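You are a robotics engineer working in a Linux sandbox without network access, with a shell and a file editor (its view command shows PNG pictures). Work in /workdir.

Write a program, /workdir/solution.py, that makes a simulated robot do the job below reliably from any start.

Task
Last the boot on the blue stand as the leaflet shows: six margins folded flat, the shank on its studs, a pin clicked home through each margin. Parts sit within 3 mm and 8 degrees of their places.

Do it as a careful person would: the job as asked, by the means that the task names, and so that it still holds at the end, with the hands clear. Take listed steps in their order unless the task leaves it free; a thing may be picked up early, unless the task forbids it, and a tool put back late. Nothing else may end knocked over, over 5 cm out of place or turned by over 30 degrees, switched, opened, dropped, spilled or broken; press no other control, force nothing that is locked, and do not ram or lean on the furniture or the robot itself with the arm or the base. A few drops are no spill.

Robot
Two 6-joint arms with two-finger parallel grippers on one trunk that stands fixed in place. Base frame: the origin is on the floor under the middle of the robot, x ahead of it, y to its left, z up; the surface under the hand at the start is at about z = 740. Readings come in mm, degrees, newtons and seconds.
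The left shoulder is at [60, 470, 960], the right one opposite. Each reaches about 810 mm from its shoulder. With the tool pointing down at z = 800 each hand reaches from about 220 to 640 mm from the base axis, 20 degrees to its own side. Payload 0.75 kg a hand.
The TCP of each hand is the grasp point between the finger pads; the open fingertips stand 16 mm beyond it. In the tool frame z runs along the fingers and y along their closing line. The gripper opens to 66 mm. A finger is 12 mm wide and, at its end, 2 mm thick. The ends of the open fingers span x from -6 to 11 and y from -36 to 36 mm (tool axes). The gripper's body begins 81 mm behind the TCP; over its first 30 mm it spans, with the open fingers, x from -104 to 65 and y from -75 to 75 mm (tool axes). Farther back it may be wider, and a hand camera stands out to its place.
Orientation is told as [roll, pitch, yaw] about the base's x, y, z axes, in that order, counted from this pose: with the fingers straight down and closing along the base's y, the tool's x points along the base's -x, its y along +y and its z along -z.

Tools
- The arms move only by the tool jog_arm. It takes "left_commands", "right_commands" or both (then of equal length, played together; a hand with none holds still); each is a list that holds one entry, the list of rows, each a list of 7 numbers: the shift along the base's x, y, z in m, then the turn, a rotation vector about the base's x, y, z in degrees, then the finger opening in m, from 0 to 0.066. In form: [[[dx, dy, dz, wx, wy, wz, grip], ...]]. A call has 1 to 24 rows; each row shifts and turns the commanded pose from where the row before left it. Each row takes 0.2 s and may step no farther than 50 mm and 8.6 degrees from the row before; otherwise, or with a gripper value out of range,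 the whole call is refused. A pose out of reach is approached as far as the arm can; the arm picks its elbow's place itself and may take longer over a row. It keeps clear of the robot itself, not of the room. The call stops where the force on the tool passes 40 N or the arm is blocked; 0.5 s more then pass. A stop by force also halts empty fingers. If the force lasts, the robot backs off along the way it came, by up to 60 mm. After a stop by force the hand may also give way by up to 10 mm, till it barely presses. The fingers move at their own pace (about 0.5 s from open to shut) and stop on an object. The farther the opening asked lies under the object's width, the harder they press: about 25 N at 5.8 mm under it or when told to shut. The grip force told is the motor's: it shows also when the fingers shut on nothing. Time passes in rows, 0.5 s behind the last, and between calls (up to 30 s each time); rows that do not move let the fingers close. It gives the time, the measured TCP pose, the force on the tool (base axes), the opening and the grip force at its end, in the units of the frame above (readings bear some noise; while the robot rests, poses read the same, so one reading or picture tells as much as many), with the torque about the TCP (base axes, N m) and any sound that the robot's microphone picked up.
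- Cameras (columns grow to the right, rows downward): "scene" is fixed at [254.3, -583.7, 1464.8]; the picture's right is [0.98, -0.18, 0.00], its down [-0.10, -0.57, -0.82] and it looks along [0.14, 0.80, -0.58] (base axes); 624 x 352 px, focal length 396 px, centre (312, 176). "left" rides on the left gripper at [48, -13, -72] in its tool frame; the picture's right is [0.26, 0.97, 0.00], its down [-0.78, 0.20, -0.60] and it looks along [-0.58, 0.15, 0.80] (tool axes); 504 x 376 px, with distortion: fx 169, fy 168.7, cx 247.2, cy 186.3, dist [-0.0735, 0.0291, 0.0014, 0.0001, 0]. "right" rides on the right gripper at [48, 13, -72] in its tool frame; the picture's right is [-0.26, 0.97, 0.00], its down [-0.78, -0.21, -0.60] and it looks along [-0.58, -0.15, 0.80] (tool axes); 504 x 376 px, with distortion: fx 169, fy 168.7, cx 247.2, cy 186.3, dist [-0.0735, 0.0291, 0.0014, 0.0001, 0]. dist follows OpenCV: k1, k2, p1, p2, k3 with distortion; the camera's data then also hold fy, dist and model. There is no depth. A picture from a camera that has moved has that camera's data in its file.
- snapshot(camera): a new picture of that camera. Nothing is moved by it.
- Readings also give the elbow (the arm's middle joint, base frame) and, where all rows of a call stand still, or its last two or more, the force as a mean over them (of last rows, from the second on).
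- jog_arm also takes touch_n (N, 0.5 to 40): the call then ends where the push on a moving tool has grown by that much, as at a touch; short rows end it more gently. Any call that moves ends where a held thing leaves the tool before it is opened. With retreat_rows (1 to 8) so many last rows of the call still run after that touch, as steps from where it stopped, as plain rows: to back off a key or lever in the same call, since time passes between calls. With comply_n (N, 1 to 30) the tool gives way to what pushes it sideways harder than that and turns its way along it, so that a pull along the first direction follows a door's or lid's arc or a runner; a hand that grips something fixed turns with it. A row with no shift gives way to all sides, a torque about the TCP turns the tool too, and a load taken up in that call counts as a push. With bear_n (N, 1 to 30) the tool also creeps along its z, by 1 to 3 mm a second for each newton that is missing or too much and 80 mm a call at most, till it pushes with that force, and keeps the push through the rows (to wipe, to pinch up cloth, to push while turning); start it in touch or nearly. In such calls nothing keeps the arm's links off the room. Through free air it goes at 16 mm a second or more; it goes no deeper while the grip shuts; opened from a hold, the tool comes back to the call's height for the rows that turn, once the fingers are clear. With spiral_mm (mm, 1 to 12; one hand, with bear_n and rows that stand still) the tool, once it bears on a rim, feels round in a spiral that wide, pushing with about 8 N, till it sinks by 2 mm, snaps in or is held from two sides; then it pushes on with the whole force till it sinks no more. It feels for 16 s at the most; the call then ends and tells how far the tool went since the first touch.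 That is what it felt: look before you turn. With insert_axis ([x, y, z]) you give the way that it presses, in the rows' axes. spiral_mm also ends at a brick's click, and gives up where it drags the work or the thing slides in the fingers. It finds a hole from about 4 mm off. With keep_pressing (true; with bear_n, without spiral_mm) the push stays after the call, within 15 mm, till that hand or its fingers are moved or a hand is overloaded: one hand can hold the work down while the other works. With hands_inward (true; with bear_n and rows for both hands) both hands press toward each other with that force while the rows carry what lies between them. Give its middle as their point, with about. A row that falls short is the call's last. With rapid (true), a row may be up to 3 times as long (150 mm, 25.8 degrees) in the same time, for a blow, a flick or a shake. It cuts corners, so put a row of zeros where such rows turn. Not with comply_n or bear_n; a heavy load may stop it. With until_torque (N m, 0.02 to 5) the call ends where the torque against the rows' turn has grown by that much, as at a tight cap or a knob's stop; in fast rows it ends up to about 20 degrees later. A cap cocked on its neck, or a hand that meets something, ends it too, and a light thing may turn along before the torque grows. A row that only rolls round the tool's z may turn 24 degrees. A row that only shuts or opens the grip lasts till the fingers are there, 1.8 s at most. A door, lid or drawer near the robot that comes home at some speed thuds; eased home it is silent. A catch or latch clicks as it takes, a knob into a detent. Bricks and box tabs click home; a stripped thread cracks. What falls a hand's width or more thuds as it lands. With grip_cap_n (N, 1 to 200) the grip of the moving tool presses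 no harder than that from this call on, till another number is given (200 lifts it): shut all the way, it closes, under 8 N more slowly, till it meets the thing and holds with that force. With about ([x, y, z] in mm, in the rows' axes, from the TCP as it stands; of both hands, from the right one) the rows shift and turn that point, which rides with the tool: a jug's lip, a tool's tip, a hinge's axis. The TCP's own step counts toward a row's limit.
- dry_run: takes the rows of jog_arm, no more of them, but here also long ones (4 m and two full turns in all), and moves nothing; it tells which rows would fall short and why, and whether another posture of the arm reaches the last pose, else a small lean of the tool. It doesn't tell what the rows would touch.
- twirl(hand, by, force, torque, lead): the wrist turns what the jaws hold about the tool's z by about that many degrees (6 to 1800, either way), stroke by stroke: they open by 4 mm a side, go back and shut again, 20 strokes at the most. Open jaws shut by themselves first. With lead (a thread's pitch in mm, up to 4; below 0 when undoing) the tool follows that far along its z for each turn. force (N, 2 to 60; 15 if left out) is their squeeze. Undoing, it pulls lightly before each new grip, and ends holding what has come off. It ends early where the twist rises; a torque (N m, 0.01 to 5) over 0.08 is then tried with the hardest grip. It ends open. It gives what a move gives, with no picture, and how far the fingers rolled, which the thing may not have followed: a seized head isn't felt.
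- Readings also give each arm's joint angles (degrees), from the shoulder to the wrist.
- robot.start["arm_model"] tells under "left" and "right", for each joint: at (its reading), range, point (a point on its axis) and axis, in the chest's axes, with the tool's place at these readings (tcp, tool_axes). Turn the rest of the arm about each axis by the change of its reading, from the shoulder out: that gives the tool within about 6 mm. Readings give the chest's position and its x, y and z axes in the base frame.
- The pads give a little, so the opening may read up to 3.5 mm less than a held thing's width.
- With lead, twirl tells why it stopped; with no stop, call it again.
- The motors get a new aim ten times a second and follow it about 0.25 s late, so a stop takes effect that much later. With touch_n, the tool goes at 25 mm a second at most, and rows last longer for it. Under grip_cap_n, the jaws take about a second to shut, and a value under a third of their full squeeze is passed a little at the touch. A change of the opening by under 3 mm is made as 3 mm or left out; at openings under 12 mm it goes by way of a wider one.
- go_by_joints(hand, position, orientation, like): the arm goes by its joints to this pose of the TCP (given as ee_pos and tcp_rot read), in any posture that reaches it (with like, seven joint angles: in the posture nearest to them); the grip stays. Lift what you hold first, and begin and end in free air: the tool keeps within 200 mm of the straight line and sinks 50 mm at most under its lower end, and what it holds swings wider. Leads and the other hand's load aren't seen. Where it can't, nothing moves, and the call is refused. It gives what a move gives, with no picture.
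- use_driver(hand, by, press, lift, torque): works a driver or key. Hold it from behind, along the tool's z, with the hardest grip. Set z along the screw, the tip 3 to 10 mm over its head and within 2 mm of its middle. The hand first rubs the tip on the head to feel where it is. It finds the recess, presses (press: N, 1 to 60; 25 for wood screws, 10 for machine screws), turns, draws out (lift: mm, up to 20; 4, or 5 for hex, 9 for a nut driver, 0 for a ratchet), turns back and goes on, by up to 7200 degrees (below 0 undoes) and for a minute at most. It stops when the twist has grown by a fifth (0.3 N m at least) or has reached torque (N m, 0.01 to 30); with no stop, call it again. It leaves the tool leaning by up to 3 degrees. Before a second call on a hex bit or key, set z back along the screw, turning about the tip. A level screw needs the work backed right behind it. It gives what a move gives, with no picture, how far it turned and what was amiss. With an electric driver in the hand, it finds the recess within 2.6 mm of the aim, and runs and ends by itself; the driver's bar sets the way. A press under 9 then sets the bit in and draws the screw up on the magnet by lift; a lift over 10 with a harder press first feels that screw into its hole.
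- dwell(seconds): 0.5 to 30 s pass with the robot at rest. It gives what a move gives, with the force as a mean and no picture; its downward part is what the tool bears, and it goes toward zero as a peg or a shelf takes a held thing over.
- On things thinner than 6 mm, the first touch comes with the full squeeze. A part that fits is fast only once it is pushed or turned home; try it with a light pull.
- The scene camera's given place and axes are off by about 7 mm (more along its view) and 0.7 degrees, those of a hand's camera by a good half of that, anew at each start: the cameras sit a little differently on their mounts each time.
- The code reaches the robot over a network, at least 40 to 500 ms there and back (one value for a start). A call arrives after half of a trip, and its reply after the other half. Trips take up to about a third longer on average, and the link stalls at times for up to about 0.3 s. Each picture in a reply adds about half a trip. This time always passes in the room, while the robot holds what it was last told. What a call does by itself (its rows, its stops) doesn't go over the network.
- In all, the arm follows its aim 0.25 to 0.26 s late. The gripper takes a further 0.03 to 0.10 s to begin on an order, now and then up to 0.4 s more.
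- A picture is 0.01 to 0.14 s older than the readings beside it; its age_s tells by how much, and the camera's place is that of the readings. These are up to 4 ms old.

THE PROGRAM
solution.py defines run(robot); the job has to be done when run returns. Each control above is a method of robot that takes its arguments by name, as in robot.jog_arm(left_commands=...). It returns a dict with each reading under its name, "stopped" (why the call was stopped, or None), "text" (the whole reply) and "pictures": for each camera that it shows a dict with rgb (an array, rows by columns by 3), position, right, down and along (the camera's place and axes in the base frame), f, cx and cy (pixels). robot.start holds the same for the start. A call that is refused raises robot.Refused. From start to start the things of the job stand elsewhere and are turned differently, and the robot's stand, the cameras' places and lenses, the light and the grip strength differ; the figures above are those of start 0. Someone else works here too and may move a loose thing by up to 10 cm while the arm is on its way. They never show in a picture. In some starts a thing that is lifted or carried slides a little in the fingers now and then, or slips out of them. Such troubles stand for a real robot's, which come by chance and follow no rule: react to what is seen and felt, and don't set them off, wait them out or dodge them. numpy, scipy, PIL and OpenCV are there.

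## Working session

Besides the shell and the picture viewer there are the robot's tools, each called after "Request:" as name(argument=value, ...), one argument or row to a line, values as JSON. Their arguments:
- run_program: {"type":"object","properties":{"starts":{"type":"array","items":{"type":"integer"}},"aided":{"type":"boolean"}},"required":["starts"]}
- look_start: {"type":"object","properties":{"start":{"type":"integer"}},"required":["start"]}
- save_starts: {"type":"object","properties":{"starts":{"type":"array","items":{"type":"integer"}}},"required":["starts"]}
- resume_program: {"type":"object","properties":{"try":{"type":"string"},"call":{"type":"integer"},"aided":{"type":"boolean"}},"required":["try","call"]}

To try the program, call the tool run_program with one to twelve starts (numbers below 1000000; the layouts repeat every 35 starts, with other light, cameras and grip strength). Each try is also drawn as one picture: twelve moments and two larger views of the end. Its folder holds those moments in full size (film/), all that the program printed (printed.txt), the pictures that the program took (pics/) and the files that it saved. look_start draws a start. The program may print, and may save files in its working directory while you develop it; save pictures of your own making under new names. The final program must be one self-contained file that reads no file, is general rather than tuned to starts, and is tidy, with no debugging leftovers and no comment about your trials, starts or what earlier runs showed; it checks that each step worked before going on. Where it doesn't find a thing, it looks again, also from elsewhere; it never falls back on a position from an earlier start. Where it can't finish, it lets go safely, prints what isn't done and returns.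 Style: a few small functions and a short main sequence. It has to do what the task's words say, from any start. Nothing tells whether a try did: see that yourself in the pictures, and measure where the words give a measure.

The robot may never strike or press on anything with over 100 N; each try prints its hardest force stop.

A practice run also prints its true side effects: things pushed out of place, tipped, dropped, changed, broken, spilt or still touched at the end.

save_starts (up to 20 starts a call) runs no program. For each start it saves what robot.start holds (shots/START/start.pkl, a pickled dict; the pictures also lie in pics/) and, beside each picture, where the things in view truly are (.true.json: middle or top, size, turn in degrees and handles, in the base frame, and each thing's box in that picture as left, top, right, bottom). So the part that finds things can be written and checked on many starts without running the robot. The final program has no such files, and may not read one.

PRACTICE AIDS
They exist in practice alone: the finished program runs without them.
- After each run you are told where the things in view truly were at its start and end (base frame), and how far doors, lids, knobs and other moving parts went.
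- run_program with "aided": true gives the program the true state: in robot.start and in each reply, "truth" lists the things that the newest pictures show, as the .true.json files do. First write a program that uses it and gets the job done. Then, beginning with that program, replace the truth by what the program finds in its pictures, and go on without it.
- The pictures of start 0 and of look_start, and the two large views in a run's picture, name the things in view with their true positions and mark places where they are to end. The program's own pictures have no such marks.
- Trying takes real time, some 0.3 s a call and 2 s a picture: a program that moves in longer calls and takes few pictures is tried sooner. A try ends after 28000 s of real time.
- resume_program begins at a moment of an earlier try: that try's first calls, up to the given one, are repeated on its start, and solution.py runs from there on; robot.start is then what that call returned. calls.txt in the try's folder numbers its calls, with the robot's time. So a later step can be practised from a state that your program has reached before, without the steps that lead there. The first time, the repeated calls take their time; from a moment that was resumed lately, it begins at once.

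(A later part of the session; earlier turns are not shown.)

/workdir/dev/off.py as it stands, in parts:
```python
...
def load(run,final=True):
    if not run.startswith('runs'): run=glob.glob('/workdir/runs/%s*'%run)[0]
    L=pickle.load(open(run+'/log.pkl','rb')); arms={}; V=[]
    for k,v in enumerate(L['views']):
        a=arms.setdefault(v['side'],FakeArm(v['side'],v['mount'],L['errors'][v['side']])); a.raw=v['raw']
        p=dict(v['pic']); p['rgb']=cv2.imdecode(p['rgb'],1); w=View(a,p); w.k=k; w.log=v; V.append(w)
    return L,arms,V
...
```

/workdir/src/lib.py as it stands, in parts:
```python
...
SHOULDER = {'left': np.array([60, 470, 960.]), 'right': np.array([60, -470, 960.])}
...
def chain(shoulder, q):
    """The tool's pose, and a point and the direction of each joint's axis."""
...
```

View /tmp/m2.png

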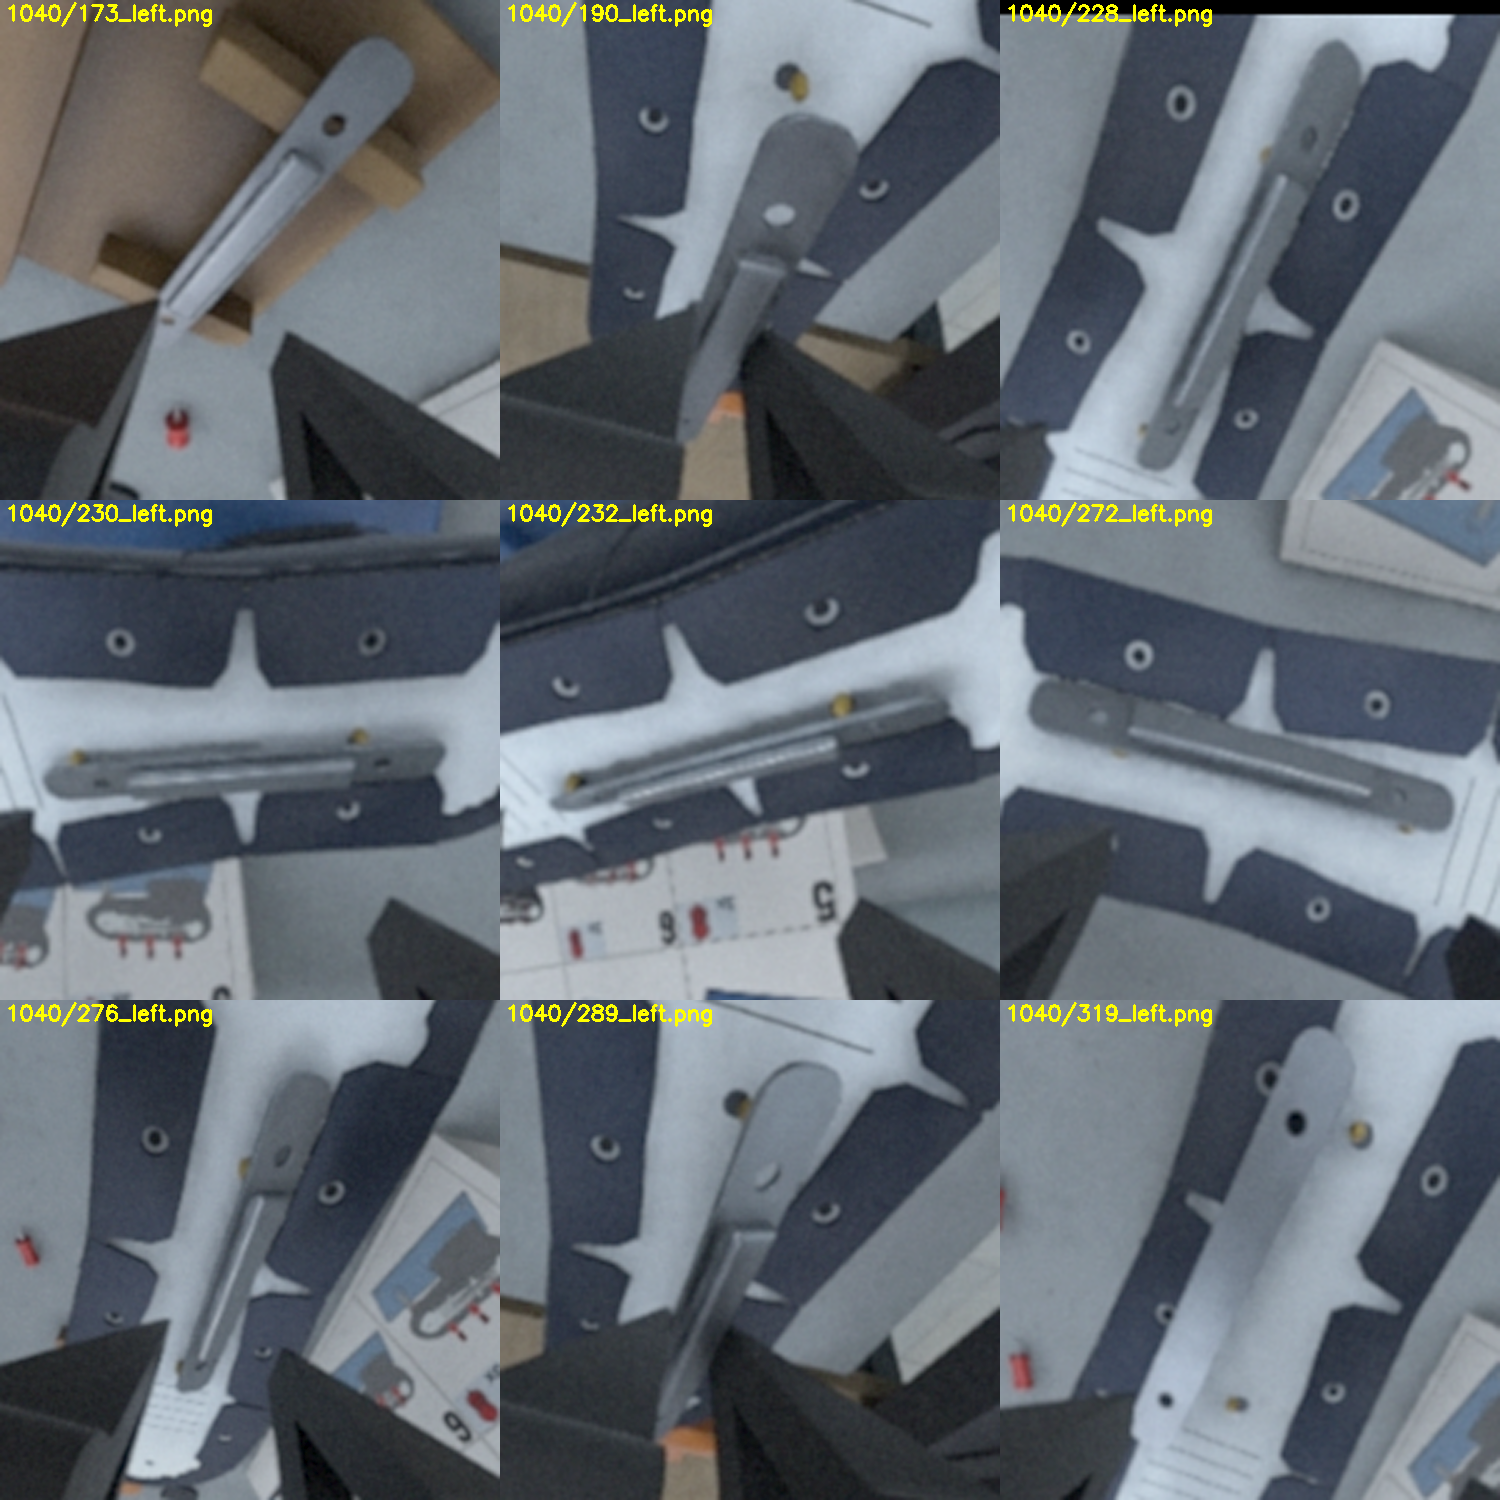

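```bash
cd /workdir && cp -r src src_v9 && cp src/lib.py final_v2.py && ./mk.sh src/t2.py && grep -l "not on its studs" runs/*/printed.txt | wc -l; grep -H "set_shank, attempt" runs/0[34]*/printed.txt | sed 's/runs.//; s/.printed.txt//' | head -60; ls -d runs/0[34]* | wc -l
```

```text
4
030_start93:set_shank, attempt 1: the shank is not where it was
030_start94:set_shank, attempt 1: the shank is not where it was
030_start94:set_shank, attempt 2: the shank is not where it was
033_start124:set_shank, attempt 1: the shank has slipped
033_start93:set_shank, attempt 1: the shank has slipped
034_start114:set_shank, attempt 1: the shank is not on its studs
037_start193:set_shank, attempt 1: the shank is not on its studs
037_start193:set_shank, attempt 2: the shank is not on its studs
037_start193:set_shank, attempt 3: the shank is not on its studs
037_start193:set_shank, attempt 4: the shank is not on its studs
037_start193:set_shank, attempt 5: the shank is not on its studs
037_start193:set_shank, attempt 6: the shank is not on its studs
037_start193:set_shank, attempt 7: the shank is not on its studs
037_start193:set_shank, attempt 8: the shank is not on its studs
037_start542:set_shank, attempt 1: the shank has slipped
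037_start612:set_shank, attempt 1: the shank is not plain to see
037_start612:set_shank, attempt 2: the shank is not plain to see
037_start612:set_shank, attempt 3: the shank is not plain to see
037_start612:set_shank, attempt 4: the shank is not plain to see
037_start612:set_shank, attempt 5: the shank is not plain to see
037_start612:set_shank, attempt 6: the shank is not plain to see
037_start612:set_shank, attempt 7: no hand gets a grip on the shank
037_start612:set_shank, attempt 8: the shank is not plain to see
038_start613:set_shank, attempt 1: the left hand gets no good grip on the shank
038_start613:set_shank, attempt 2: the shank is not plain to see
038_start648:set_shank, attempt 1: the shank is not plain to see
038_start648:set_shank, attempt 2: the shank is not plain to see
038_start648:set_shank, attempt 3: the shank is not plain to see
038_start648:set_shank, attempt 4: the shank is not plain to see
038_start648:set_shank, attempt 5: the shank is not plain to see
038_start648:set_shank, attempt 6: the shank is not plain to see
038_start648:set_shank, attempt 7: the shank is not plain to see
038_start648:set_shank, attempt 8: the shank is not plain to see
038_start682:set_shank, attempt 1: the shank is not plain to see
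043_start385:set_shank, attempt 1: the shank does not go in
044_start117:set_shank, attempt 1: the shank does not go in
045_start1040:set_shank, attempt 1: the shank is not on its studs
045_start1043:set_shank, attempt 1: the shank is not plain to see
045_start1047:set_shank, attempt 1: the shank has slipped
142
```

Request:
run_program(
  starts=[1040,1044,1049],
  aided=true,
)

```text
start 1040: the program ran to its end; ended at 1214 s after 656 calls; force stops 0; side effects: none; picture: runs/046_start1040/film.png
truly, at the start (base frame, mm): steel shank middle [443.0, -20.0, 762.0], turned -90.0 degrees; red lasting pin middle [399.0, 37.0, 747.0], turned 15.0 degrees; red lasting pin middle [363.0, -136.0, 746.0], turned -159.0 degrees; red lasting pin middle [268.0, -78.0, 746.0], turned -54.0 degrees; red lasting pin middle [487.0, -135.0, 746.0], turned 120.0 degrees; red lasting pin middle [298.0, 111.0, 746.0], turned 109.0 degrees; red lasting pin middle [270.0, 195.0, 746.0], turned 91.0 degrees; near ball margin middle [374.0, 171.0, 926.0], turned to 77.9 degrees (shut 0.0, open 80.0); near waist margin middle [380.0, 224.0, 926.0], turned to 75.9 degrees (shut 0.0, open 80.0); near heel margin middle [384.0, 277.0, 926.0], turned to 77.1 degrees (shut 0.0, open 80.0); far ball margin middle [450.0, 171.0, 926.0], turned to 76.6 degrees (shut 0.0, open 80.0); far waist margin middle [446.0, 224.0, 926.0], turned to 74.1 degrees (shut 0.0, open 80.0); far heel margin middle [442.0, 277.0, 926.0], turned to 74.5 degrees (shut 0.0, open 80.0); pin block middle [398.0, -20.0, 750.0], turned -90.0 degrees; orange heel lift middle [410.0, -270.0, 744.0], turned -88.0 degrees; brown heel lift middle [319.0, -360.0, 744.0], turned -100.0 degrees
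truly, at the end (base frame, mm): steel shank middle [414.0, 244.0, 919.0], turned 90.0 degrees; red lasting pin middle [389.0, 224.0, 923.0], turned 105.0 degrees; red lasting pin middle [384.0, 171.0, 923.0], turned -3.0 degrees; red lasting pin middle [441.0, 171.0, 923.0], turned 97.0 degrees; red lasting pin middle [393.0, 277.0, 923.0], turned 33.0 degrees; red lasting pin middle [433.0, 277.0, 923.0], turned 92.0 degrees; red lasting pin middle [437.0, 224.0, 923.0], turned 99.0 degrees; near heel margin middle [391.0, 277.0, 917.0], turned to -0.0 degrees (shut 0.0, open 80.0); far heel margin middle [435.0, 277.0, 917.0], turned to -0.0 degrees (shut 0.0, open 80.0); near waist margin middle [387.0, 223.0, 917.0], turned to -0.0 degrees (shut 0.0, open 80.0); far waist margin middle [439.0, 223.0, 917.0], turned to -0.0 degrees (shut 0.0, open 80.0); near ball margin middle [382.0, 171.0, 917.0], turned to -0.0 degrees (shut 0.0, open 80.0); press bar middle [288.0, -545.0, 746.0], turned -90.0 degrees; brown heel lift middle [319.0, -360.0, 744.0], turned -100.0 degrees; far ball margin middle [443.0, 171.0, 917.0], turned to -0.0 degrees (shut 0.0, open 80.0); brass wing nut middle [528.0, -485.0, 750.0], turned -110.0 degrees
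truly, parts that move: near ball margin turns from 0 (shut) to 80 (open) degrees: 77.9 at the start, -0 to 77.9 on the way, -0 at the end; near waist margin turns from 0 (shut) to 80 (open) degrees: 75.9 at the start, -0 to 75.9 on the way, -0 at the end; near heel margin turns from 0 (shut) to 80 (open) degrees: 77.1 at the start, -0 to 77.1 on the way, -0 at the end; far ball margin turns from 0 (shut) to 80 (open) degrees: 76.6 at the start, -0 to 76.6 on the way, -0 at the end; far waist margin turns from 0 (shut) to 80 (open) degrees: 74.1 at the start, -0 to 74.1 on the way, -0 at the end; far heel margin turns from 0 (shut) to 80 (open) degrees: 74.5 at the start, -0 to 74.5 on the way, -0 at the end
6 280.3 958.5] TRUE [393.0, 275.0, 959.0] y33.0 t1
[640 1185s] spot_pin v97 by [ 0.5 -0.5  0. ] at [388.1 281.2 925.9] TRUE [393.0, 276.0, 927.0] y32.0 t2
[641 1187s] TEXT ['heard: snap']
[642 1188s] click_in grip True CLICK  from [0. 0. 0.] 15:-0.0,0.2,-4.0
[642 1188s]   depth -1.1
[642 1188s] pin_sinks True h-90 t54 from [-0.4  0.1] to [-0.2  0.2] 6:7.2 9:4.5 12:3.2 15:-0.6 15:-0.6
[651 1204s] final [[23.8, -0.5, 11.7], [-23.8, -0.4, 12.3], [20.1, 53.2, 12.0], [-20.4, 52.7, 13.5], [27.6, -54.0, 11.9], [-29.0, -54.1, 11.6]]
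[656 1214s] DONE
[656 1214s] END real 669 s, cpu 48 s, 101 pictures

start 1044: the program ran to its end; ended at 953 s after 547 calls; force stops 0; side effects: none; picture: runs/046_start1044/film.png
truly, at the start (base frame, mm): steel shank middle [443.0, 80.0, 762.0], turned -90.0 degrees; red lasting pin middle [423.0, 4.0, 746.0], turned 140.0 degrees; red lasting pin middle [281.0, 90.0, 746.0], turned 82.0 degrees; red lasting pin middle [535.0, -8.0, 746.0], turned 118.0 degrees; near heel margin middle [384.0, 377.0, 926.0], turned to 77.1 degrees (shut 0.0, open 80.0); far heel margin middle [442.0, 377.0, 926.0], turned to 74.5 degrees (shut 0.0, open 80.0); near waist margin middle [380.0, 324.0, 926.0], turned to 75.9 degrees (shut 0.0, open 80.0); far waist margin middle [446.0, 324.0, 926.0], turned to 74.1 degrees (shut 0.0, open 80.0); near ball margin middle [374.0, 271.0, 926.0], turned to 77.9 degrees (shut 0.0, open 80.0); far ball margin middle [450.0, 271.0, 926.0], turned to 76.6 degrees (shut 0.0, open 80.0); press bar middle [288.0, -445.0, 746.0], turned -90.0 degrees; brass wing nut middle [528.0, -385.0, 750.0], turned -110.0 degrees; orange heel lift middle [320.0, -630.0, 744.0], turned -83.0 degrees; black top piece middle [498.0, -630.0, 744.0], turned -91.0 degrees; heel leaflet middle [692.0, -445.0, 873.0], turned -90.0 degrees; brown heel lift middle [319.0, -260.0, 744.0], turned -100.0 degrees
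truly, at the end (base frame, mm): steel shank middle [414.0, 344.0, 919.0], turned 90.0 degrees; red lasting pin middle [384.0, 272.0, 923.0], turned 77.0 degrees; red lasting pin middle [440.0, 271.0, 923.0], turned 94.0 degrees; red lasting pin middle [389.0, 324.0, 923.0], turned 100.0 degrees; red lasting pin middle [393.0, 377.0, 923.0], turned -31.0 degrees; red lasting pin middle [433.0, 376.0, 923.0], turned 79.0 degrees; red lasting pin middle [437.0, 324.0, 923.0], turned 82.0 degrees; near heel margin middle [391.0, 377.0, 917.0], turned to -0.0 degrees (shut 0.0, open 80.0); far heel margin middle [435.0, 377.0, 917.0], turned to -0.0 degrees (shut 0.0, open 80.0); near waist margin middle [387.0, 323.0, 917.0], turned to -0.0 degrees (shut 0.0, open 80.0); far waist margin middle [439.0, 323.0, 917.0], turned to -0.0 degrees (shut 0.0, open 80.0); near ball margin middle [382.0, 271.0, 917.0], turned to -0.0 degrees (shut 0.0, open 80.0); far ball margin middle [443.0, 271.0, 917.0], turned to -0.0 degrees (shut 0.0, open 80.0); press bar middle [288.0, -445.0, 746.0], turned -90.0 degrees; orange heel lift middle [320.0, -630.0, 744.0], turned -83.0 degrees; brown heel lift middle [319.0, -260.0, 744.0], turned -100.0 degrees
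truly, parts that move: near heel margin turns from 0 (shut) to 80 (open) degrees: 77.1 at the start, -0 to 77.1 on the way, -0 at the end; far heel margin turns from 0 (shut) to 80 (open) degrees: 74.5 at the start, -0 to 74.5 on the way, -0 at the end; near waist margin turns from 0 (shut) to 80 (open) degrees: 75.9 at the start, -0 to 75.9 on the way, -0 at the end; far waist margin turns from 0 (shut) to 80 (open) degrees: 74.1 at the start, -0 to 74.1 on the way, -0 at the end; near ball margin turns from 0 (shut) to 80 (open) degrees: 77.9 at the start, -0 to 77.9 on the way, -0 at the end; far ball margin turns from 0 (shut) to 80 (open) degrees: 76.6 at the start, -0 to 76.6 on the way, -0 at the end
at [395.9 377.7 949.1] TRUE [394.0, 376.0, 949.0] y-30.0 t3
[530 926s] spot_pin v74 by [-0.  -0.5  0. ] at [395.3 378.3 925.8] TRUE [393.0, 377.0, 926.0] y-31.0 t2
[531 927s] TEXT ['heard: snap']
[532 928s] click_in grip True CLICK  from [0. 0. 0.] 15:0.3,0.3,-3.6
[532 928s]   depth -0.8
[532 928s] pin_sinks True h-90 t35 from [-0.1 -0. ] to [-0.1  0.5] 6:7.7 9:4.6 12:2.9 15:-0.7 15:-0.8
[541 943s] final [[24.4, -0.7, 11.4], [20.7, 51.9, 11.9], [-23.9, -0.8, 11.8], [-20.0, 52.7, 12.7], [27.3, -54.6, 11.9], [-29.0, -54.0, 11.5]]
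[547 954s] DONE
[547 954s] END real 550 s, cpu 38 s, 78 pictures

start 1049: the program ran to its end; ended at 1297 s after 667 calls; force stops 4, the hardest at 61 N; side effects: none; picture: runs/046_start1049/film.png
truly, at the start (base frame, mm): steel shank middle [443.0, -220.0, 762.0], turned -90.0 degrees; red lasting pin middle [320.0, -29.0, 746.0], turned -4.0 degrees; red lasting pin middle [557.0, -107.0, 746.0], turned 103.0 degrees; red lasting pin middle [337.0, -307.0, 746.0], turned -9.0 degrees; red lasting pin middle [275.0, -134.0, 746.0], turned -155.0 degrees; red lasting pin middle [340.0, -135.0, 746.0], turned 63.0 degrees; red lasting pin middle [551.0, -248.0, 746.0], turned 35.0 degrees; near ball margin middle [374.0, -29.0, 926.0], turned to 77.9 degrees (shut 0.0, open 80.0); near waist margin middle [380.0, 24.0, 926.0], turned to 75.9 degrees (shut 0.0, open 80.0); near heel margin middle [384.0, 77.0, 926.0], turned to 77.1 degrees (shut 0.0, open 80.0); far waist margin middle [446.0, 24.0, 926.0], turned to 74.1 degrees (shut 0.0, open 80.0); far ball margin middle [450.0, -29.0, 926.0], turned to 76.6 degrees (shut 0.0, open 80.0); far heel margin middle [442.0, 77.0, 926.0], turned to 74.5 degrees (shut 0.0, open 80.0); pin block middle [398.0, -220.0, 750.0], turned -90.0 degrees; orange heel lift middle [410.0, -470.0, 744.0], turned -88.0 degrees; black top piece middle [498.0, -470.0, 744.0], turned -98.0 degrees
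truly, at the end (base frame, mm): steel shank middle [413.0, 44.0, 919.0], turned -90.0 degrees; red lasting pin middle [437.0, 24.0, 923.0], turned 133.0 degrees; red lasting pin middle [393.0, 77.0, 923.0], turned 60.0 degrees; red lasting pin middle [433.0, 76.0, 923.0], turned 89.0 degrees; red lasting pin middle [440.0, -29.0, 923.0], turned 79.0 degrees; red lasting pin middle [384.0, -29.0, 923.0], turned 134.0 degrees; red lasting pin middle [389.0, 24.0, 923.0], turned 77.0 degrees; brown heel lift middle [319.0, -560.0, 744.0], turned -100.0 degrees; orange heel lift middle [410.0, -470.0, 744.0], turned -88.0 degrees; black top piece middle [498.0, -470.0, 744.0], turned -98.0 degrees; cream heel lift middle [500.0, -560.0, 744.0], turned -100.0 degrees; pin block middle [398.0, -220.0, 750.0], turned -90.0 degrees; near heel margin middle [391.0, 77.0, 917.0], turned to -0.0 degrees (shut 0.0, open 80.0); press bar middle [288.0, -745.0, 746.0], turned -90.0 degrees; far heel margin middle [435.0, 77.0, 917.0], turned to -0.0 degrees (shut 0.0, open 80.0)
truly, parts that move: near ball margin turns from 0 (shut) to 80 (open) degrees: 77.9 at the start, -0 to 77.9 on the way, -0 at the end; near waist margin turns from 0 (shut) to 80 (open) degrees: 75.9 at the start, -0 to 75.9 on the way, -0 at the end; near heel margin turns from 0 (shut) to 80 (open) degrees: 77.1 at the start, -0 to 77.1 on the way, -0 at the end; far waist margin turns from 0 (shut) to 80 (open) degrees: 74.1 at the start, -0 to 74.1 on the way, -0 at the end; far ball margin turns from 0 (shut) to 80 (open) degrees: 76.6 at the start, -0 to 76.6 on the way, -0 at the end; far heel margin turns from 0 (shut) to 80 (open) degrees: 74.5 at the start, -0 to 74.5 on the way, -0 at the end
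4.0, 74.0, 956.0] y60.0 t1
[650 1267s] spot_pin v114 by [-0.7 -0.5  0. ] at [409.9  88.8 927. ] TRUE [393.0, 76.0, 927.0] y60.0 t6
[652 1270s] TEXT ['heard: snap']
[653 1271s] click_in grip True CLICK  from [0. 0. 0.] 15:-0.0,-0.1,-0.6 18:-0.2,0.2,-3.4
[653 1271s]   depth 0.5
[653 1271s] pin_sinks True h-91 t53 from [-0.2 -0.3] to [-0.5  0.6] 6:7.3 9:4.7 12:3.6 15:2.6 18:-0.2 18:-0.3
[662 1286s] final [[23.6, -0.1, 12.4], [20.0, 51.8, 12.9], [-24.4, -0.5, 13.0], [-20.4, 52.1, 13.5], [-27.2, -57.1, 10.9], [26.8, -53.5, 12.4]]
[667 1297s] DONE
[667 1297s] END real 711 s, cpu 50 s, 118 pictures
```

```bash
cd /workdir && head -30 runs/046_start1049/printed.txt | cut -c1-400; grep -n "shank" runs/046_start1040/printed.txt | cut -c1-220 | head -40
```

```text
[9 18s] cheapest cost 14.0 (the left camera gets no view)
[18 40s] cheapest cost 12.3 (the left camera gets no view)
[39 80s] cheapest cost 17.9 (the left camera gets no view)
[54 108s] TEXT ['stopped in row 14 (right hand): the force on the tool passed its limit at 43 N (the readings are from after the stop); the commanded pose is now the measured one']
[55 109s] TEXT ['stopped in row 3 (right hand): the force on the tool passed its limit at 61 N (the readings are from after the stop); the commanded pose is now the measured one']
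[56 110s] TEXT ['stopped in row 3 (right hand): the force on the tool passed its limit at 49 N (the readings are from after the stop); the commanded pose is now the measured one']
[57 112s] TEXT ['stopped in row 3 (right hand): the force on the tool passed its limit at 48 N (the readings are from after the stop); the commanded pose is now the measured one']
[57 112s]   TROUBLE in calibrate the right arm is held up on its way
prepare, attempt 1: the right arm is held up on its way
[71 138s] cheapest cost 14.2 (the left camera gets no view)
[79 159s] cheapest cost 12.5 (the left camera gets no view)
[125 254s] calibrate [ 1.7   0.57 -0.34 -1.24 -1.19 -1.59  0.22 -0.03  1.47  0.32  0.15  0.03  3.72  5.87  3.55] [ 1.67 -0.06 -0.36 -2.83  1.44  2.07 -1.43  0.53 -2.28  0.39  0.09  0.16 28.02  8.32 -1.8 ] boot [431.8  36.5 916. ] y1 e0
[125 254s]   best_shank 10 1.11 [ 464.9 -208.   762. ] y-87 e0
[125 254s]   best_shank 10 0.53 [ 451.6 -425.1  742. ] y-15 e0
[125 254s]   best_shank 10 0.49 [413.  -24.4 921. ] y-75 e0
[125 254s] survey v52 shank [ 464.9 -208.   762. ] y-87 e0 block [ 465.4 -208.1  762. ] y-89 e0 pins [[570.0, -238.0, 746.0], [579.0, -98.0, 747.0], [358.0, -129.0, 749.0], [334.0, -18.0, 747.0], [356.0, -295.0, 747.0], [300.0, -122.0, 747.0]]
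[133 278s]   touch left [919.6, 919.5]
[142 291s]   touch left [919.2, 919.3]
[151 305s]   touch left [919.3, 919.4]
[156 313s] fold_side v53 [74.5, 74.1, -0.0, -0.0, 76.6, -0.0]
[165 328s]   touch left [919.6, 919.5]
[174 341s]   touch left [919.4, 919.3]
[183 354s]   touch left [919.5, 919.4]
[188 362s] fold_side v54 [-0.0, -0.0, -0.0, -0.0, -0.0, -0.0]
[193 374s]   best_shank 2 2.73 [ 464.9 -208.   762. ] y-89 e0
[193 374s]   best_shank 2 3.10 [ 464.9 -208.5  762. ] y-89 e0
[193 374s] locate_shank v56 [ 464.9 -208.5  762. ] y-89 e0 TRUE [443.0, -220.0, 762.0] y-90.0 t0
[195 377s]   best_shank 1 2.88 [ 464.9 -208.5  762. ] y-89 e0
[195 377s] spot_shank v57 by [0. 0. 0.]
[205 389s] take right h-89 t10 w12.0 held [ 3.3 -0.  13.1] a170 TRUE [443.0, -220.0, 762.0] y-90.0 t0
2:[57 117s]   best_shank 10 1.00 [437.1 -18.  762. ] y-87 e0
3:[57 117s]   best_shank 10 0.72 [448.6  -8.9 742. ] y-99 e0
4:[57 117s]   best_shank 10 0.62 [438.2 276.3 921. ] y-87 e0
5:[57 117s] survey v26 shank [437.1 -18.  762. ] y-87 e0 block [439.1 -16.8 762. ] y-90 e0 pins [[485.0, -138.0, 747.0], [364.0, -131.0, 747.0], [393.0, 48.0, 749.0], [295.0, 110.0, 746.0], [260.0, -70.0, 747.0], [264.0,
14:[133 252s]   best_shank 2 2.21 [437.1 -17.  762. ] y-91 e0
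15:[133 252s]   best_shank 2 2.64 [437.6 -17.  762. ] y-90 e0
16:[133 252s] locate_shank v30 [437.6 -17.  762. ] y-90 e0 TRUE [443.0, -20.0, 762.0] y-90.0 t0
17:[136 261s]   best_shank 1 2.00 [437.6 -16.5 762. ] y-90 e0
18:[136 261s] spot_shank v31 by [-0.5  0.   0. ]
20:[154 287s]   best_shank 1 0.93 [409.2 248.8 951.2] y90 e1
21:[154 287s] spot_shank v32 by [0. 0. 0.]
23:[163 298s] shank_sinks True 3.2 at [-0.   0.4]
25:[183 328s]   best_shank 3 1.42 [414.  248.8 921. ] y-90 e0
28:[183 328s]   TROUBLE in set_shank the shank is not on its studs
29:set_shank, attempt 1: the shank is not on its studs
30:[215 390s]   best_shank 13 0.65 [407.3 297.  762. ] y-93 e0
31:[215 390s]   best_shank 13 0.64 [305.6 197.4 742. ] y-177 e0
32:[215 390s]   best_shank 13 1.03 [413.6 248.9 921. ] y-87 e0
33:[215 390s] survey v48 shank [413.6 248.9 921. ] y-87 e0 block [438.4 -16.8 762. ] y-90 e0 pins [[486.0, -138.0, 746.0], [393.0, 47.0, 749.0], [363.0, -131.0, 747.0], [295.0, 110.0, 748.0], [260.0, -71.0, 747.0], [264.
34:[223 420s]   best_shank 2 1.78 [414.6 248.9 919. ] y-89 e0
35:[223 420s]   best_shank 2 1.95 [414.6 248.9 919. ] y-89 e0
36:[223 420s] locate_shank v50 [414.6 248.9 919. ] y-89 e0 TRUE [420.0, 245.0, 922.0] y91.0 t28
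37:[225 424s]   best_shank 1 1.80 [415.2 248.  919. ] y-89 e0
38:[225 424s] spot_shank v51 by [1.  0.5 0. ]
41:[235 436s]   best_shank 1 1.25 [408.5 249.3 944.8] y-90 e-0
42:[235 436s] spot_shank v52 by [-1.5  0.   0. ]
44:[242 445s] shank_sinks True 1.2 at [0.1 0.9]
46:[265 479s]   best_shank 3 2.60 [409.  248.2 918. ] y-90 e0
```

View /workdir/runs/046_start1049/film.png

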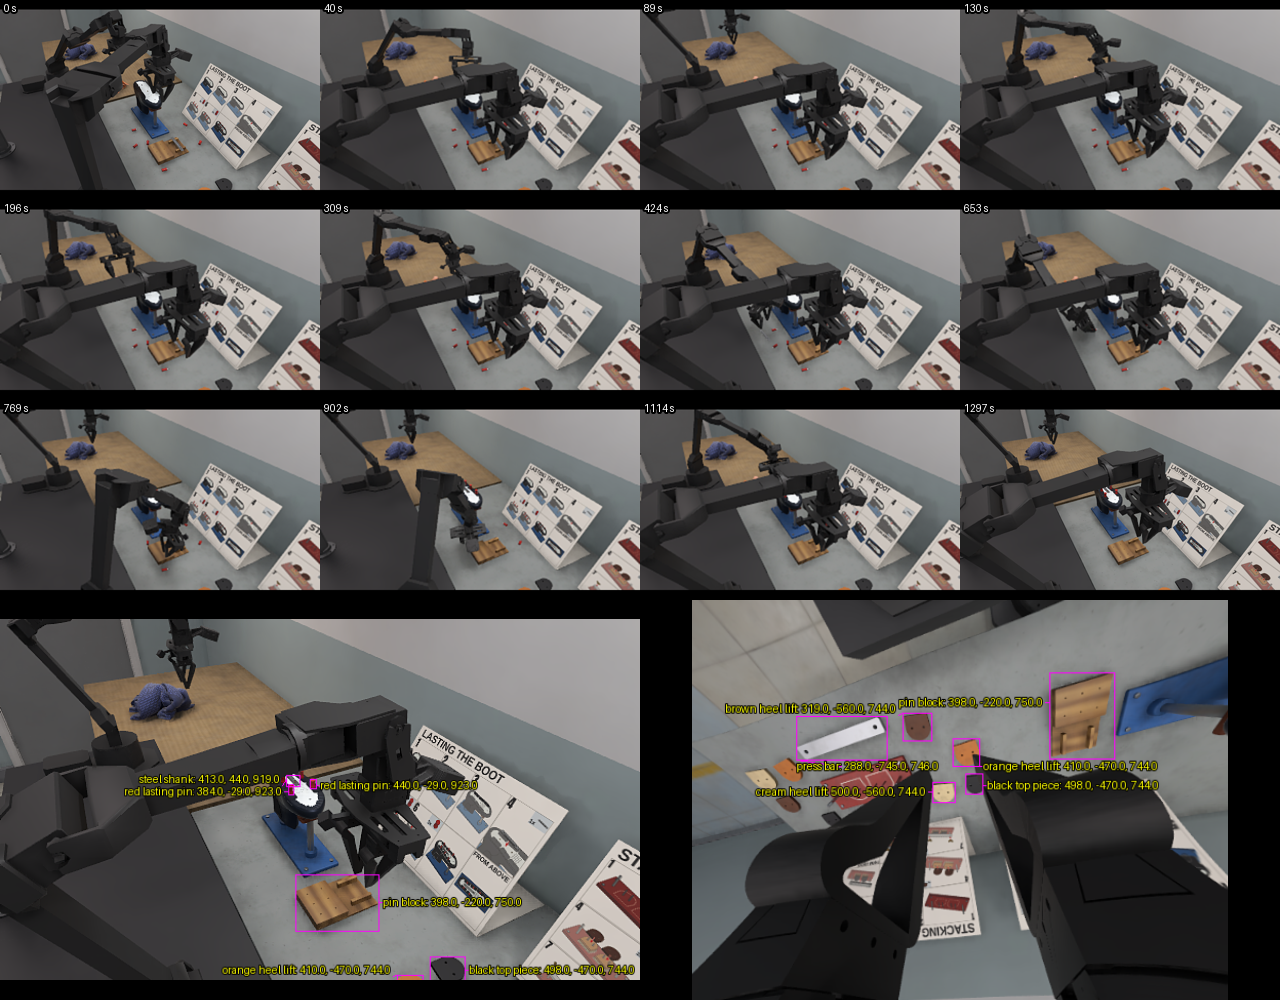

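```bash
cd /workdir && cat > dev/g1.py <<'EOF'
import sys, pickle, numpy as np
sys.path.insert(0,'/workdir/src'); from lib import *
np.set_printoptions(precision=1, suppress=True, linewidth=200)
L=pickle.load(open(sys.argv[1]+'/log.pkl','rb'))
a,b=int(sys.argv[2]),int(sys.argv[3])
for m in L['moves']:
    if a<=m['call']<=b:
        t,pl,_=chain(SHOULDER[m['side']],m['raw']); ta=chain(SHOULDER[m['side']],m['aim'])[0]
        print(m['call'],m['side'],'q',m['raw'],'tool',t.at,'z',t.axes[:,2].round(2),'x',t.axes[:,0].round(2),'elbow',pl[2],'wrist',pl[3],'F',m['force'],'T',m['torque'],'\n      err',m['error'])
EOF
python dev/g1.py runs/046_start1049 40 60; ls runs/046_start1049/pics | grep png | head -40 | tr '\n' ' '
```

```text
40 left q [-73.6  30.7  75.4  11.7  35.6 -14.4] tool [ 257.  -115.6  949.4] z [ 0.3 -0.6 -0.8] x [-0.3  0.7 -0.6] elbow [ 117.9  273.5 1187.2] wrist [ 199.3   -3.  1104. ] F [-6.4 16.2  0.6] T [0.4 0.1 0.1] 
      err [ 3.9  0.4 -0.1 -1.3 -1.1 -1.9  0.4  0.4  0.6  0.2  0.1 -0.1 -0.3 -0.1  2.7]
42 left q [ -4.1 -25.2 115.5   1.2  90.2   1.6] tool [ 284.4  458.  1055.8] z [-0.  0. -1.] x [-1.   0.1  0. ] elbow [ -13.4  475.3 1257. ] wrist [ 285.9  453.7 1255.6] F [12.3 -2.2  3.8] T [ 0.1 -0.3  0. ] 
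      err [ 3.9  0.4 -0.1 -1.3 -1.2 -1.8  0.1  0.4  0.8  0.4  0.1 -0.  -0.7  0.3  2.7]
43 left q [ -4.  -25.3 115.6   1.1  90.2   1.7] tool [ 284.1  458.3 1055.5] z [-0.  0. -1.] x [-1.   0.1  0. ] elbow [ -13.6  475.1 1256.9] wrist [ 285.7  454.2 1255.3] F [11.1 -2.   4.7] T [ 0.1 -0.1  0. ] 
      err [ 3.9  0.4 -0.1 -1.3 -1.2 -1.8  0.1  0.4  0.8  0.4  0.1 -0.  -0.7  0.3  2.7]
44 right q [ 23.3  -7.5 120.9   0.1  66.8  23.1] tool [ 330.9 -353.2  946.4] z [-0.  0. -1.] x [-1. -0.  0.] elbow [  78.7 -462.  1265.3] wrist [ 331.7 -353.2 1146.2] F [3.5 0.5 8.2] T [-0.1  0.3  0. ] 
      err [ 0.  0.  0. -0.  0.  0.  0.  0. -0.  0. -0. -0. -0.  0.  0.]
46 right q [ 15.7  10.7 100.5   5.   59.9 -26.3] tool [ 465.6 -340.6  938.1] z [ 0.1  0.1 -1. ] x [-0.8 -0.6 -0.2] elbow [ 170.6 -439.  1243.5] wrist [ 439.9 -363.5 1134.9] F [-14.6  -3.7  -2.9] T [-0.1  0.2  0.1] 
      err [ 0.  0.  0. -0.  0.  0.  0.  0. -0.  0. -0. -0. -0.  0.  0.]
48 right q [ 37.4  -1.2 115.6   4.3  56.3 -24.7] tool [ 337.8 -241.8  940.1] z [ 0.1  0.1 -1. ] x [-0.5 -0.8 -0.2] elbow [ 102.8 -437.3 1261.2] wrist [ 319.7 -271.4 1136.9] F [ 7.3  5.5 -2.1] T [ 0.1 -0.3 -0. ] 
      err [ 0.  0.  0. -0.  0.  0.  0.  0. -0.  0. -0. -0. -0.  0.  0.]
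50 right q [ 17.5  16.7 103.9  31.4  41.  -63.3] tool [ 492.4 -262.   904.8] z [ 0.2  0.4 -0.9] x [-0.4 -0.8 -0.5] elbow [ 196.9 -426.8 1230.2] wrist [ 443.3 -349.1 1077.8] F [-16.   -4.7  -0.7] T [-0.1  0.   0.1] 
      err [ 0.  0.  0. -0.  0.  0.  0.  0. -0.  0. -0. -0. -0.  0.  0.]
52 right q [ 11.8   7.6 124.5  27.7  43.8 -87.6] tool [ 386.1 -336.2  860.7] z [ 0.1  0.3 -0.9] x [-0.2 -0.9 -0.3] elbow [ 157.2 -449.7 1249.4] wrist [ 375.1 -404.2 1048.2] F [13.7  3.9 -5.7] T [ 0.  -0.2 -0.1] 
      err [ 0.  0.  0. -0.  0.  0.  0.  0. -0.  0. -0. -0. -0.  0.  0.]
54 right q [ 56.2  24.8  93.8 -11.2  64.5 -78.2] tool [ 330.5 -128.4  866.8] z [ 0.1 -0.1 -1. ] x [ 0.8 -0.6  0.2] elbow [ 160.3 -320.  1207.1] wrist [ 306.7 -101.2 1063.3] F [-0.5  7.9  6.9] T [ 0.2 -0.9 -0.1] 
      err [ 0.  0.  0. -0.  0.  0.  0.  0. -0.  0. -0. -0. -0.  0.  0.]
55 right q [ 56.8  26.4  91.3 -11.7  67.7 -74.9] tool [ 330.  -125.6  867.1] z [ 0.1 -0.2 -1. ] x [ 0.7 -0.7  0.2] elbow [ 162.4 -313.3 1202. ] wrist [ 307.7  -90.9 1062.6] F [1.6 6.7 6.7] T [ 0.2 -0.7 -0.3] 
      err [ 0.  0.  0. -0.  0.  0.  0.  0. -0.  0. -0. -0. -0.  0.  0.]
56 right q [ 57.1  27.1  90.2 -11.5  69.6 -72.8] tool [ 327.2 -125.3  867.6] z [ 0.1 -0.2 -1. ] x [ 0.7 -0.7  0.2] elbow [ 163.1 -310.5 1199.9] wrist [ 307.9  -86.5 1062.6] F [-1.4  6.2  8.3] T [ 0.3 -0.8 -0.3] 
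      err [ 0.  0.  0. -0.  0.  0.  0.  0. -0.  0. -0. -0. -0.  0.  0.]
57 right q [ 57.6  28.   88.6 -11.8  71.9 -70.3] tool [ 325.  -124.1  867.9] z [ 0.1 -0.2 -1. ] x [ 0.7 -0.7  0.2] elbow [ 163.8 -306.1 1196.6] wrist [ 307.3  -79.7 1061.9] F [-0.9  5.   8.2] T [ 0.3 -0.8 -0.3] 
      err [ 0.  0.  0. -0.  0.  0.  0.  0. -0.  0. -0. -0. -0.  0.  0.]
58 left q [ -4.1 -25.4 115.6   1.2  90.3   1.4] tool [ 283.5  457.9 1056. ] z [-0.  0. -1.] x [-1.   0.1  0. ] elbow [ -14.2  475.4 1256.8] wrist [ 285.1  453.7 1255.8] F [-9.2  2.2 -6.4] T [-0.1 -0.1 -0.1] 
      err [ 3.9  0.4 -0.1 -1.3 -1.2 -1.8  0.1  0.4  0.8  0.4  0.1 -0.  -0.7  0.3  2.7]
59 left q [ -4.2 -24.6 109.4   1.2  96.    1.4] tool [ 285.3  457.8 1085.4] z [-0.  0. -1.] x [-1.   0.1  0. ] elbow [ -10.3  475.1 1257.7] wrist [ 287.6  453.4 1285.2] F [-8.8  0.6 -8.7] T [-0.1 -0.3  0. ] 
      err [ 3.9  0.4 -0.1 -1.3 -1.2 -1.8  0.1  0.4  0.8  0.4  0.1 -0.  -0.7  0.3  2.7]
60 right q [ 57.6  27.7  89.1 -11.4  71.2 -71.2] tool [ 324.3 -123.6  867.9] z [ 0.1 -0.2 -1. ] x [ 0.7 -0.7  0.2] elbow [ 163.3 -307.4 1197.7] wrist [ 306.9  -81.4 1062.4] F [-3.6 -0.1 -1.5] T [ 0.7 -0.8 -0.2] 
      err [ 0.  0.  0. -0.  0.  0.  0.  0. -0.  0. -0. -0. -0.  0.  0.]
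000_left.png 000_right.png 000_scene.png 004_left.png 006_left.png 009_left.png 012_left.png 016_left.png 019_left.png 021_left.png 024_left.png 026_left.png 029_left.png 031_left.png 034_left.png 037_left.png 041_left.png 044_left.png 046_left.png 049_left.png 051_left.png 054_left.png 059_right.png 062_right.png 064_right.png 067_right.png 069_right.png 084_left.png 087_left.png 089_left.png 092_left.png 094_left.png 097_left.png 099_left.png 102_left.png 104_left.png 106_left.png 109_left.png 111_left.png 113_left.png 
```

```bash
cd /workdir && for r in runs/03[3-9]* runs/04*; do s=$(grep "shank_sinks\|set_shank, attempt" $r/printed.txt | sed 's/^\[[0-9 s]*\] shank_sinks //; s/ at \[.*//; s/set_shank, attempt [0-9]: the shank/ ||/; s/True/T/; s/False/F/' | tr '\n' ' '); [ -n "$s" ] && echo "${r#runs/} $s" | cut -c1-170; done
```

```text
033_start107 F 5.0 F 5.2 T 0.6 
033_start122 T -0.1 
033_start123 F 6.1 T 0.7 
033_start124  || has slipped F 5.6 F 5.7 T 0.5 
033_start128 T 0.3 
033_start93  || has slipped T 0.2 
034_start106 T 2.2 
034_start114 T 1.8  || is not on its studs T 1.1 
034_start117 T 2.2 
034_start132 T 0.9 
034_start133 F 6.5 F 6.1 F 6.0 F 6.0 F 5.1 F 4.8 F 4.8 F 4.3 F 4.3 T 0.7 
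034_start157 F 5.2 T 0.5 
034_start159 T 0.6 
034_start163 F 5.6 T 0.4 
037_start193 T 0.5  || is not on its studs F 7.2 F 7.5 T 1.9  || is not on its studs T 1.3  || is not on its studs T 1.9  || is not on its studs T 0.8  || is not on its s
037_start247 T 0.5 
037_start344 T 2.0 
037_start364 T 2.6 
037_start378 T 2.4 
037_start379 T 1.7 
037_start385 T 2.9 
037_start404 T 2.1 
037_start439 T 0.3 
037_start542  || has slipped T 0.7 
037_start577 F 6.6 F 6.7 F 6.6 F 6.6 F 6.4 T 1.0 
037_start612  || is not plain to see  || is not plain to see  || is not plain to see  || is not plain to see  || is not plain to see  || is not plain to see set_shank, at
038_start474 F 6.3 F 6.3 F 6.1 F 6.2 F 6.2 T 0.8 
038_start509 T 2.0 
038_start613 set_shank, attempt 1: the left hand gets no good grip on the shank  || is not plain to see T 0.7 
038_start632 T 0.6 
038_start639 T 0.7 
038_start647 F 6.1 T 0.7 
038_start648  || is not plain to see  || is not plain to see  || is not plain to see  || is not plain to see  || is not plain to see  || is not plain to see  || is not pl
038_start653 F 6.0 T 0.7 
038_start657 T 0.3 
038_start659 T 2.0 
038_start682  || is not plain to see T 1.2 
038_start717 T 0.4 
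039_start700 F 4.1 F 4.2 T 0.1 
039_start701 T 2.5 
039_start703 T 0.7 
039_start704 F 6.5 F 4.7 F 3.9 F 6.4 F 6.4 F 6.5 T 0.8 
039_start705 F 5.7 T 0.1 
039_start706 T 1.0 
039_start707 T 0.3 
039_start708 T 0.2 
039_start710 T 0.2 
039_start711 F 5.6 T 0.1 
039_start712 F 6.6 F 6.0 T 2.6 
039_start713 T 2.0 
043_start1028 F 5.8 T 2.5 
043_start1031 F 8.0 F 8.0 F 7.9 F 7.9 F 8.0 F 7.7 T 2.2 
043_start117 T 1.8 
043_start364 F 5.3 F 4.6 T 1.4 
043_start385 F 3.8 F 5.7 F 5.8 F 3.7 F 5.6 F 5.7 F 3.7 F 5.6 F 5.5 F 5.4 F 5.2 F 5.0 F 4.7 F 4.8 F 4.9 F 4.8 F 4.9 F 4.9 F 4.7 F 5.5  || does not go in T 1.5 
043_start639 F 3.5 T 0.8 
043_start710 T 0.0 
043_start711 T 0.1 
044_start1028 T 1.7 
044_start1031 T 2.4 
044_start117 F 5.3 F 5.3 F 5.2 F 5.5 F 4.9 F 5.3 F 5.3 F 4.9 F 5.0 F 5.2 F 5.2 F 5.2 F 5.0 F 5.0 F 5.0 F 5.2 F 5.2 F 5.0 F 4.9 F 4.9  || does not go in F 5.1 T -0.1 
044_start364 T 1.7 
044_start639 T 2.3 
044_start711 T 0.2 
045_start1040  || is not on its studs 
045_start1043  || is not plain to see 
045_start1047  || has slipped 
046_start1040 T 3.2  || is not on its studs T 1.2 
046_start1044 T 1.9 
046_start1049 T 1.6 
```

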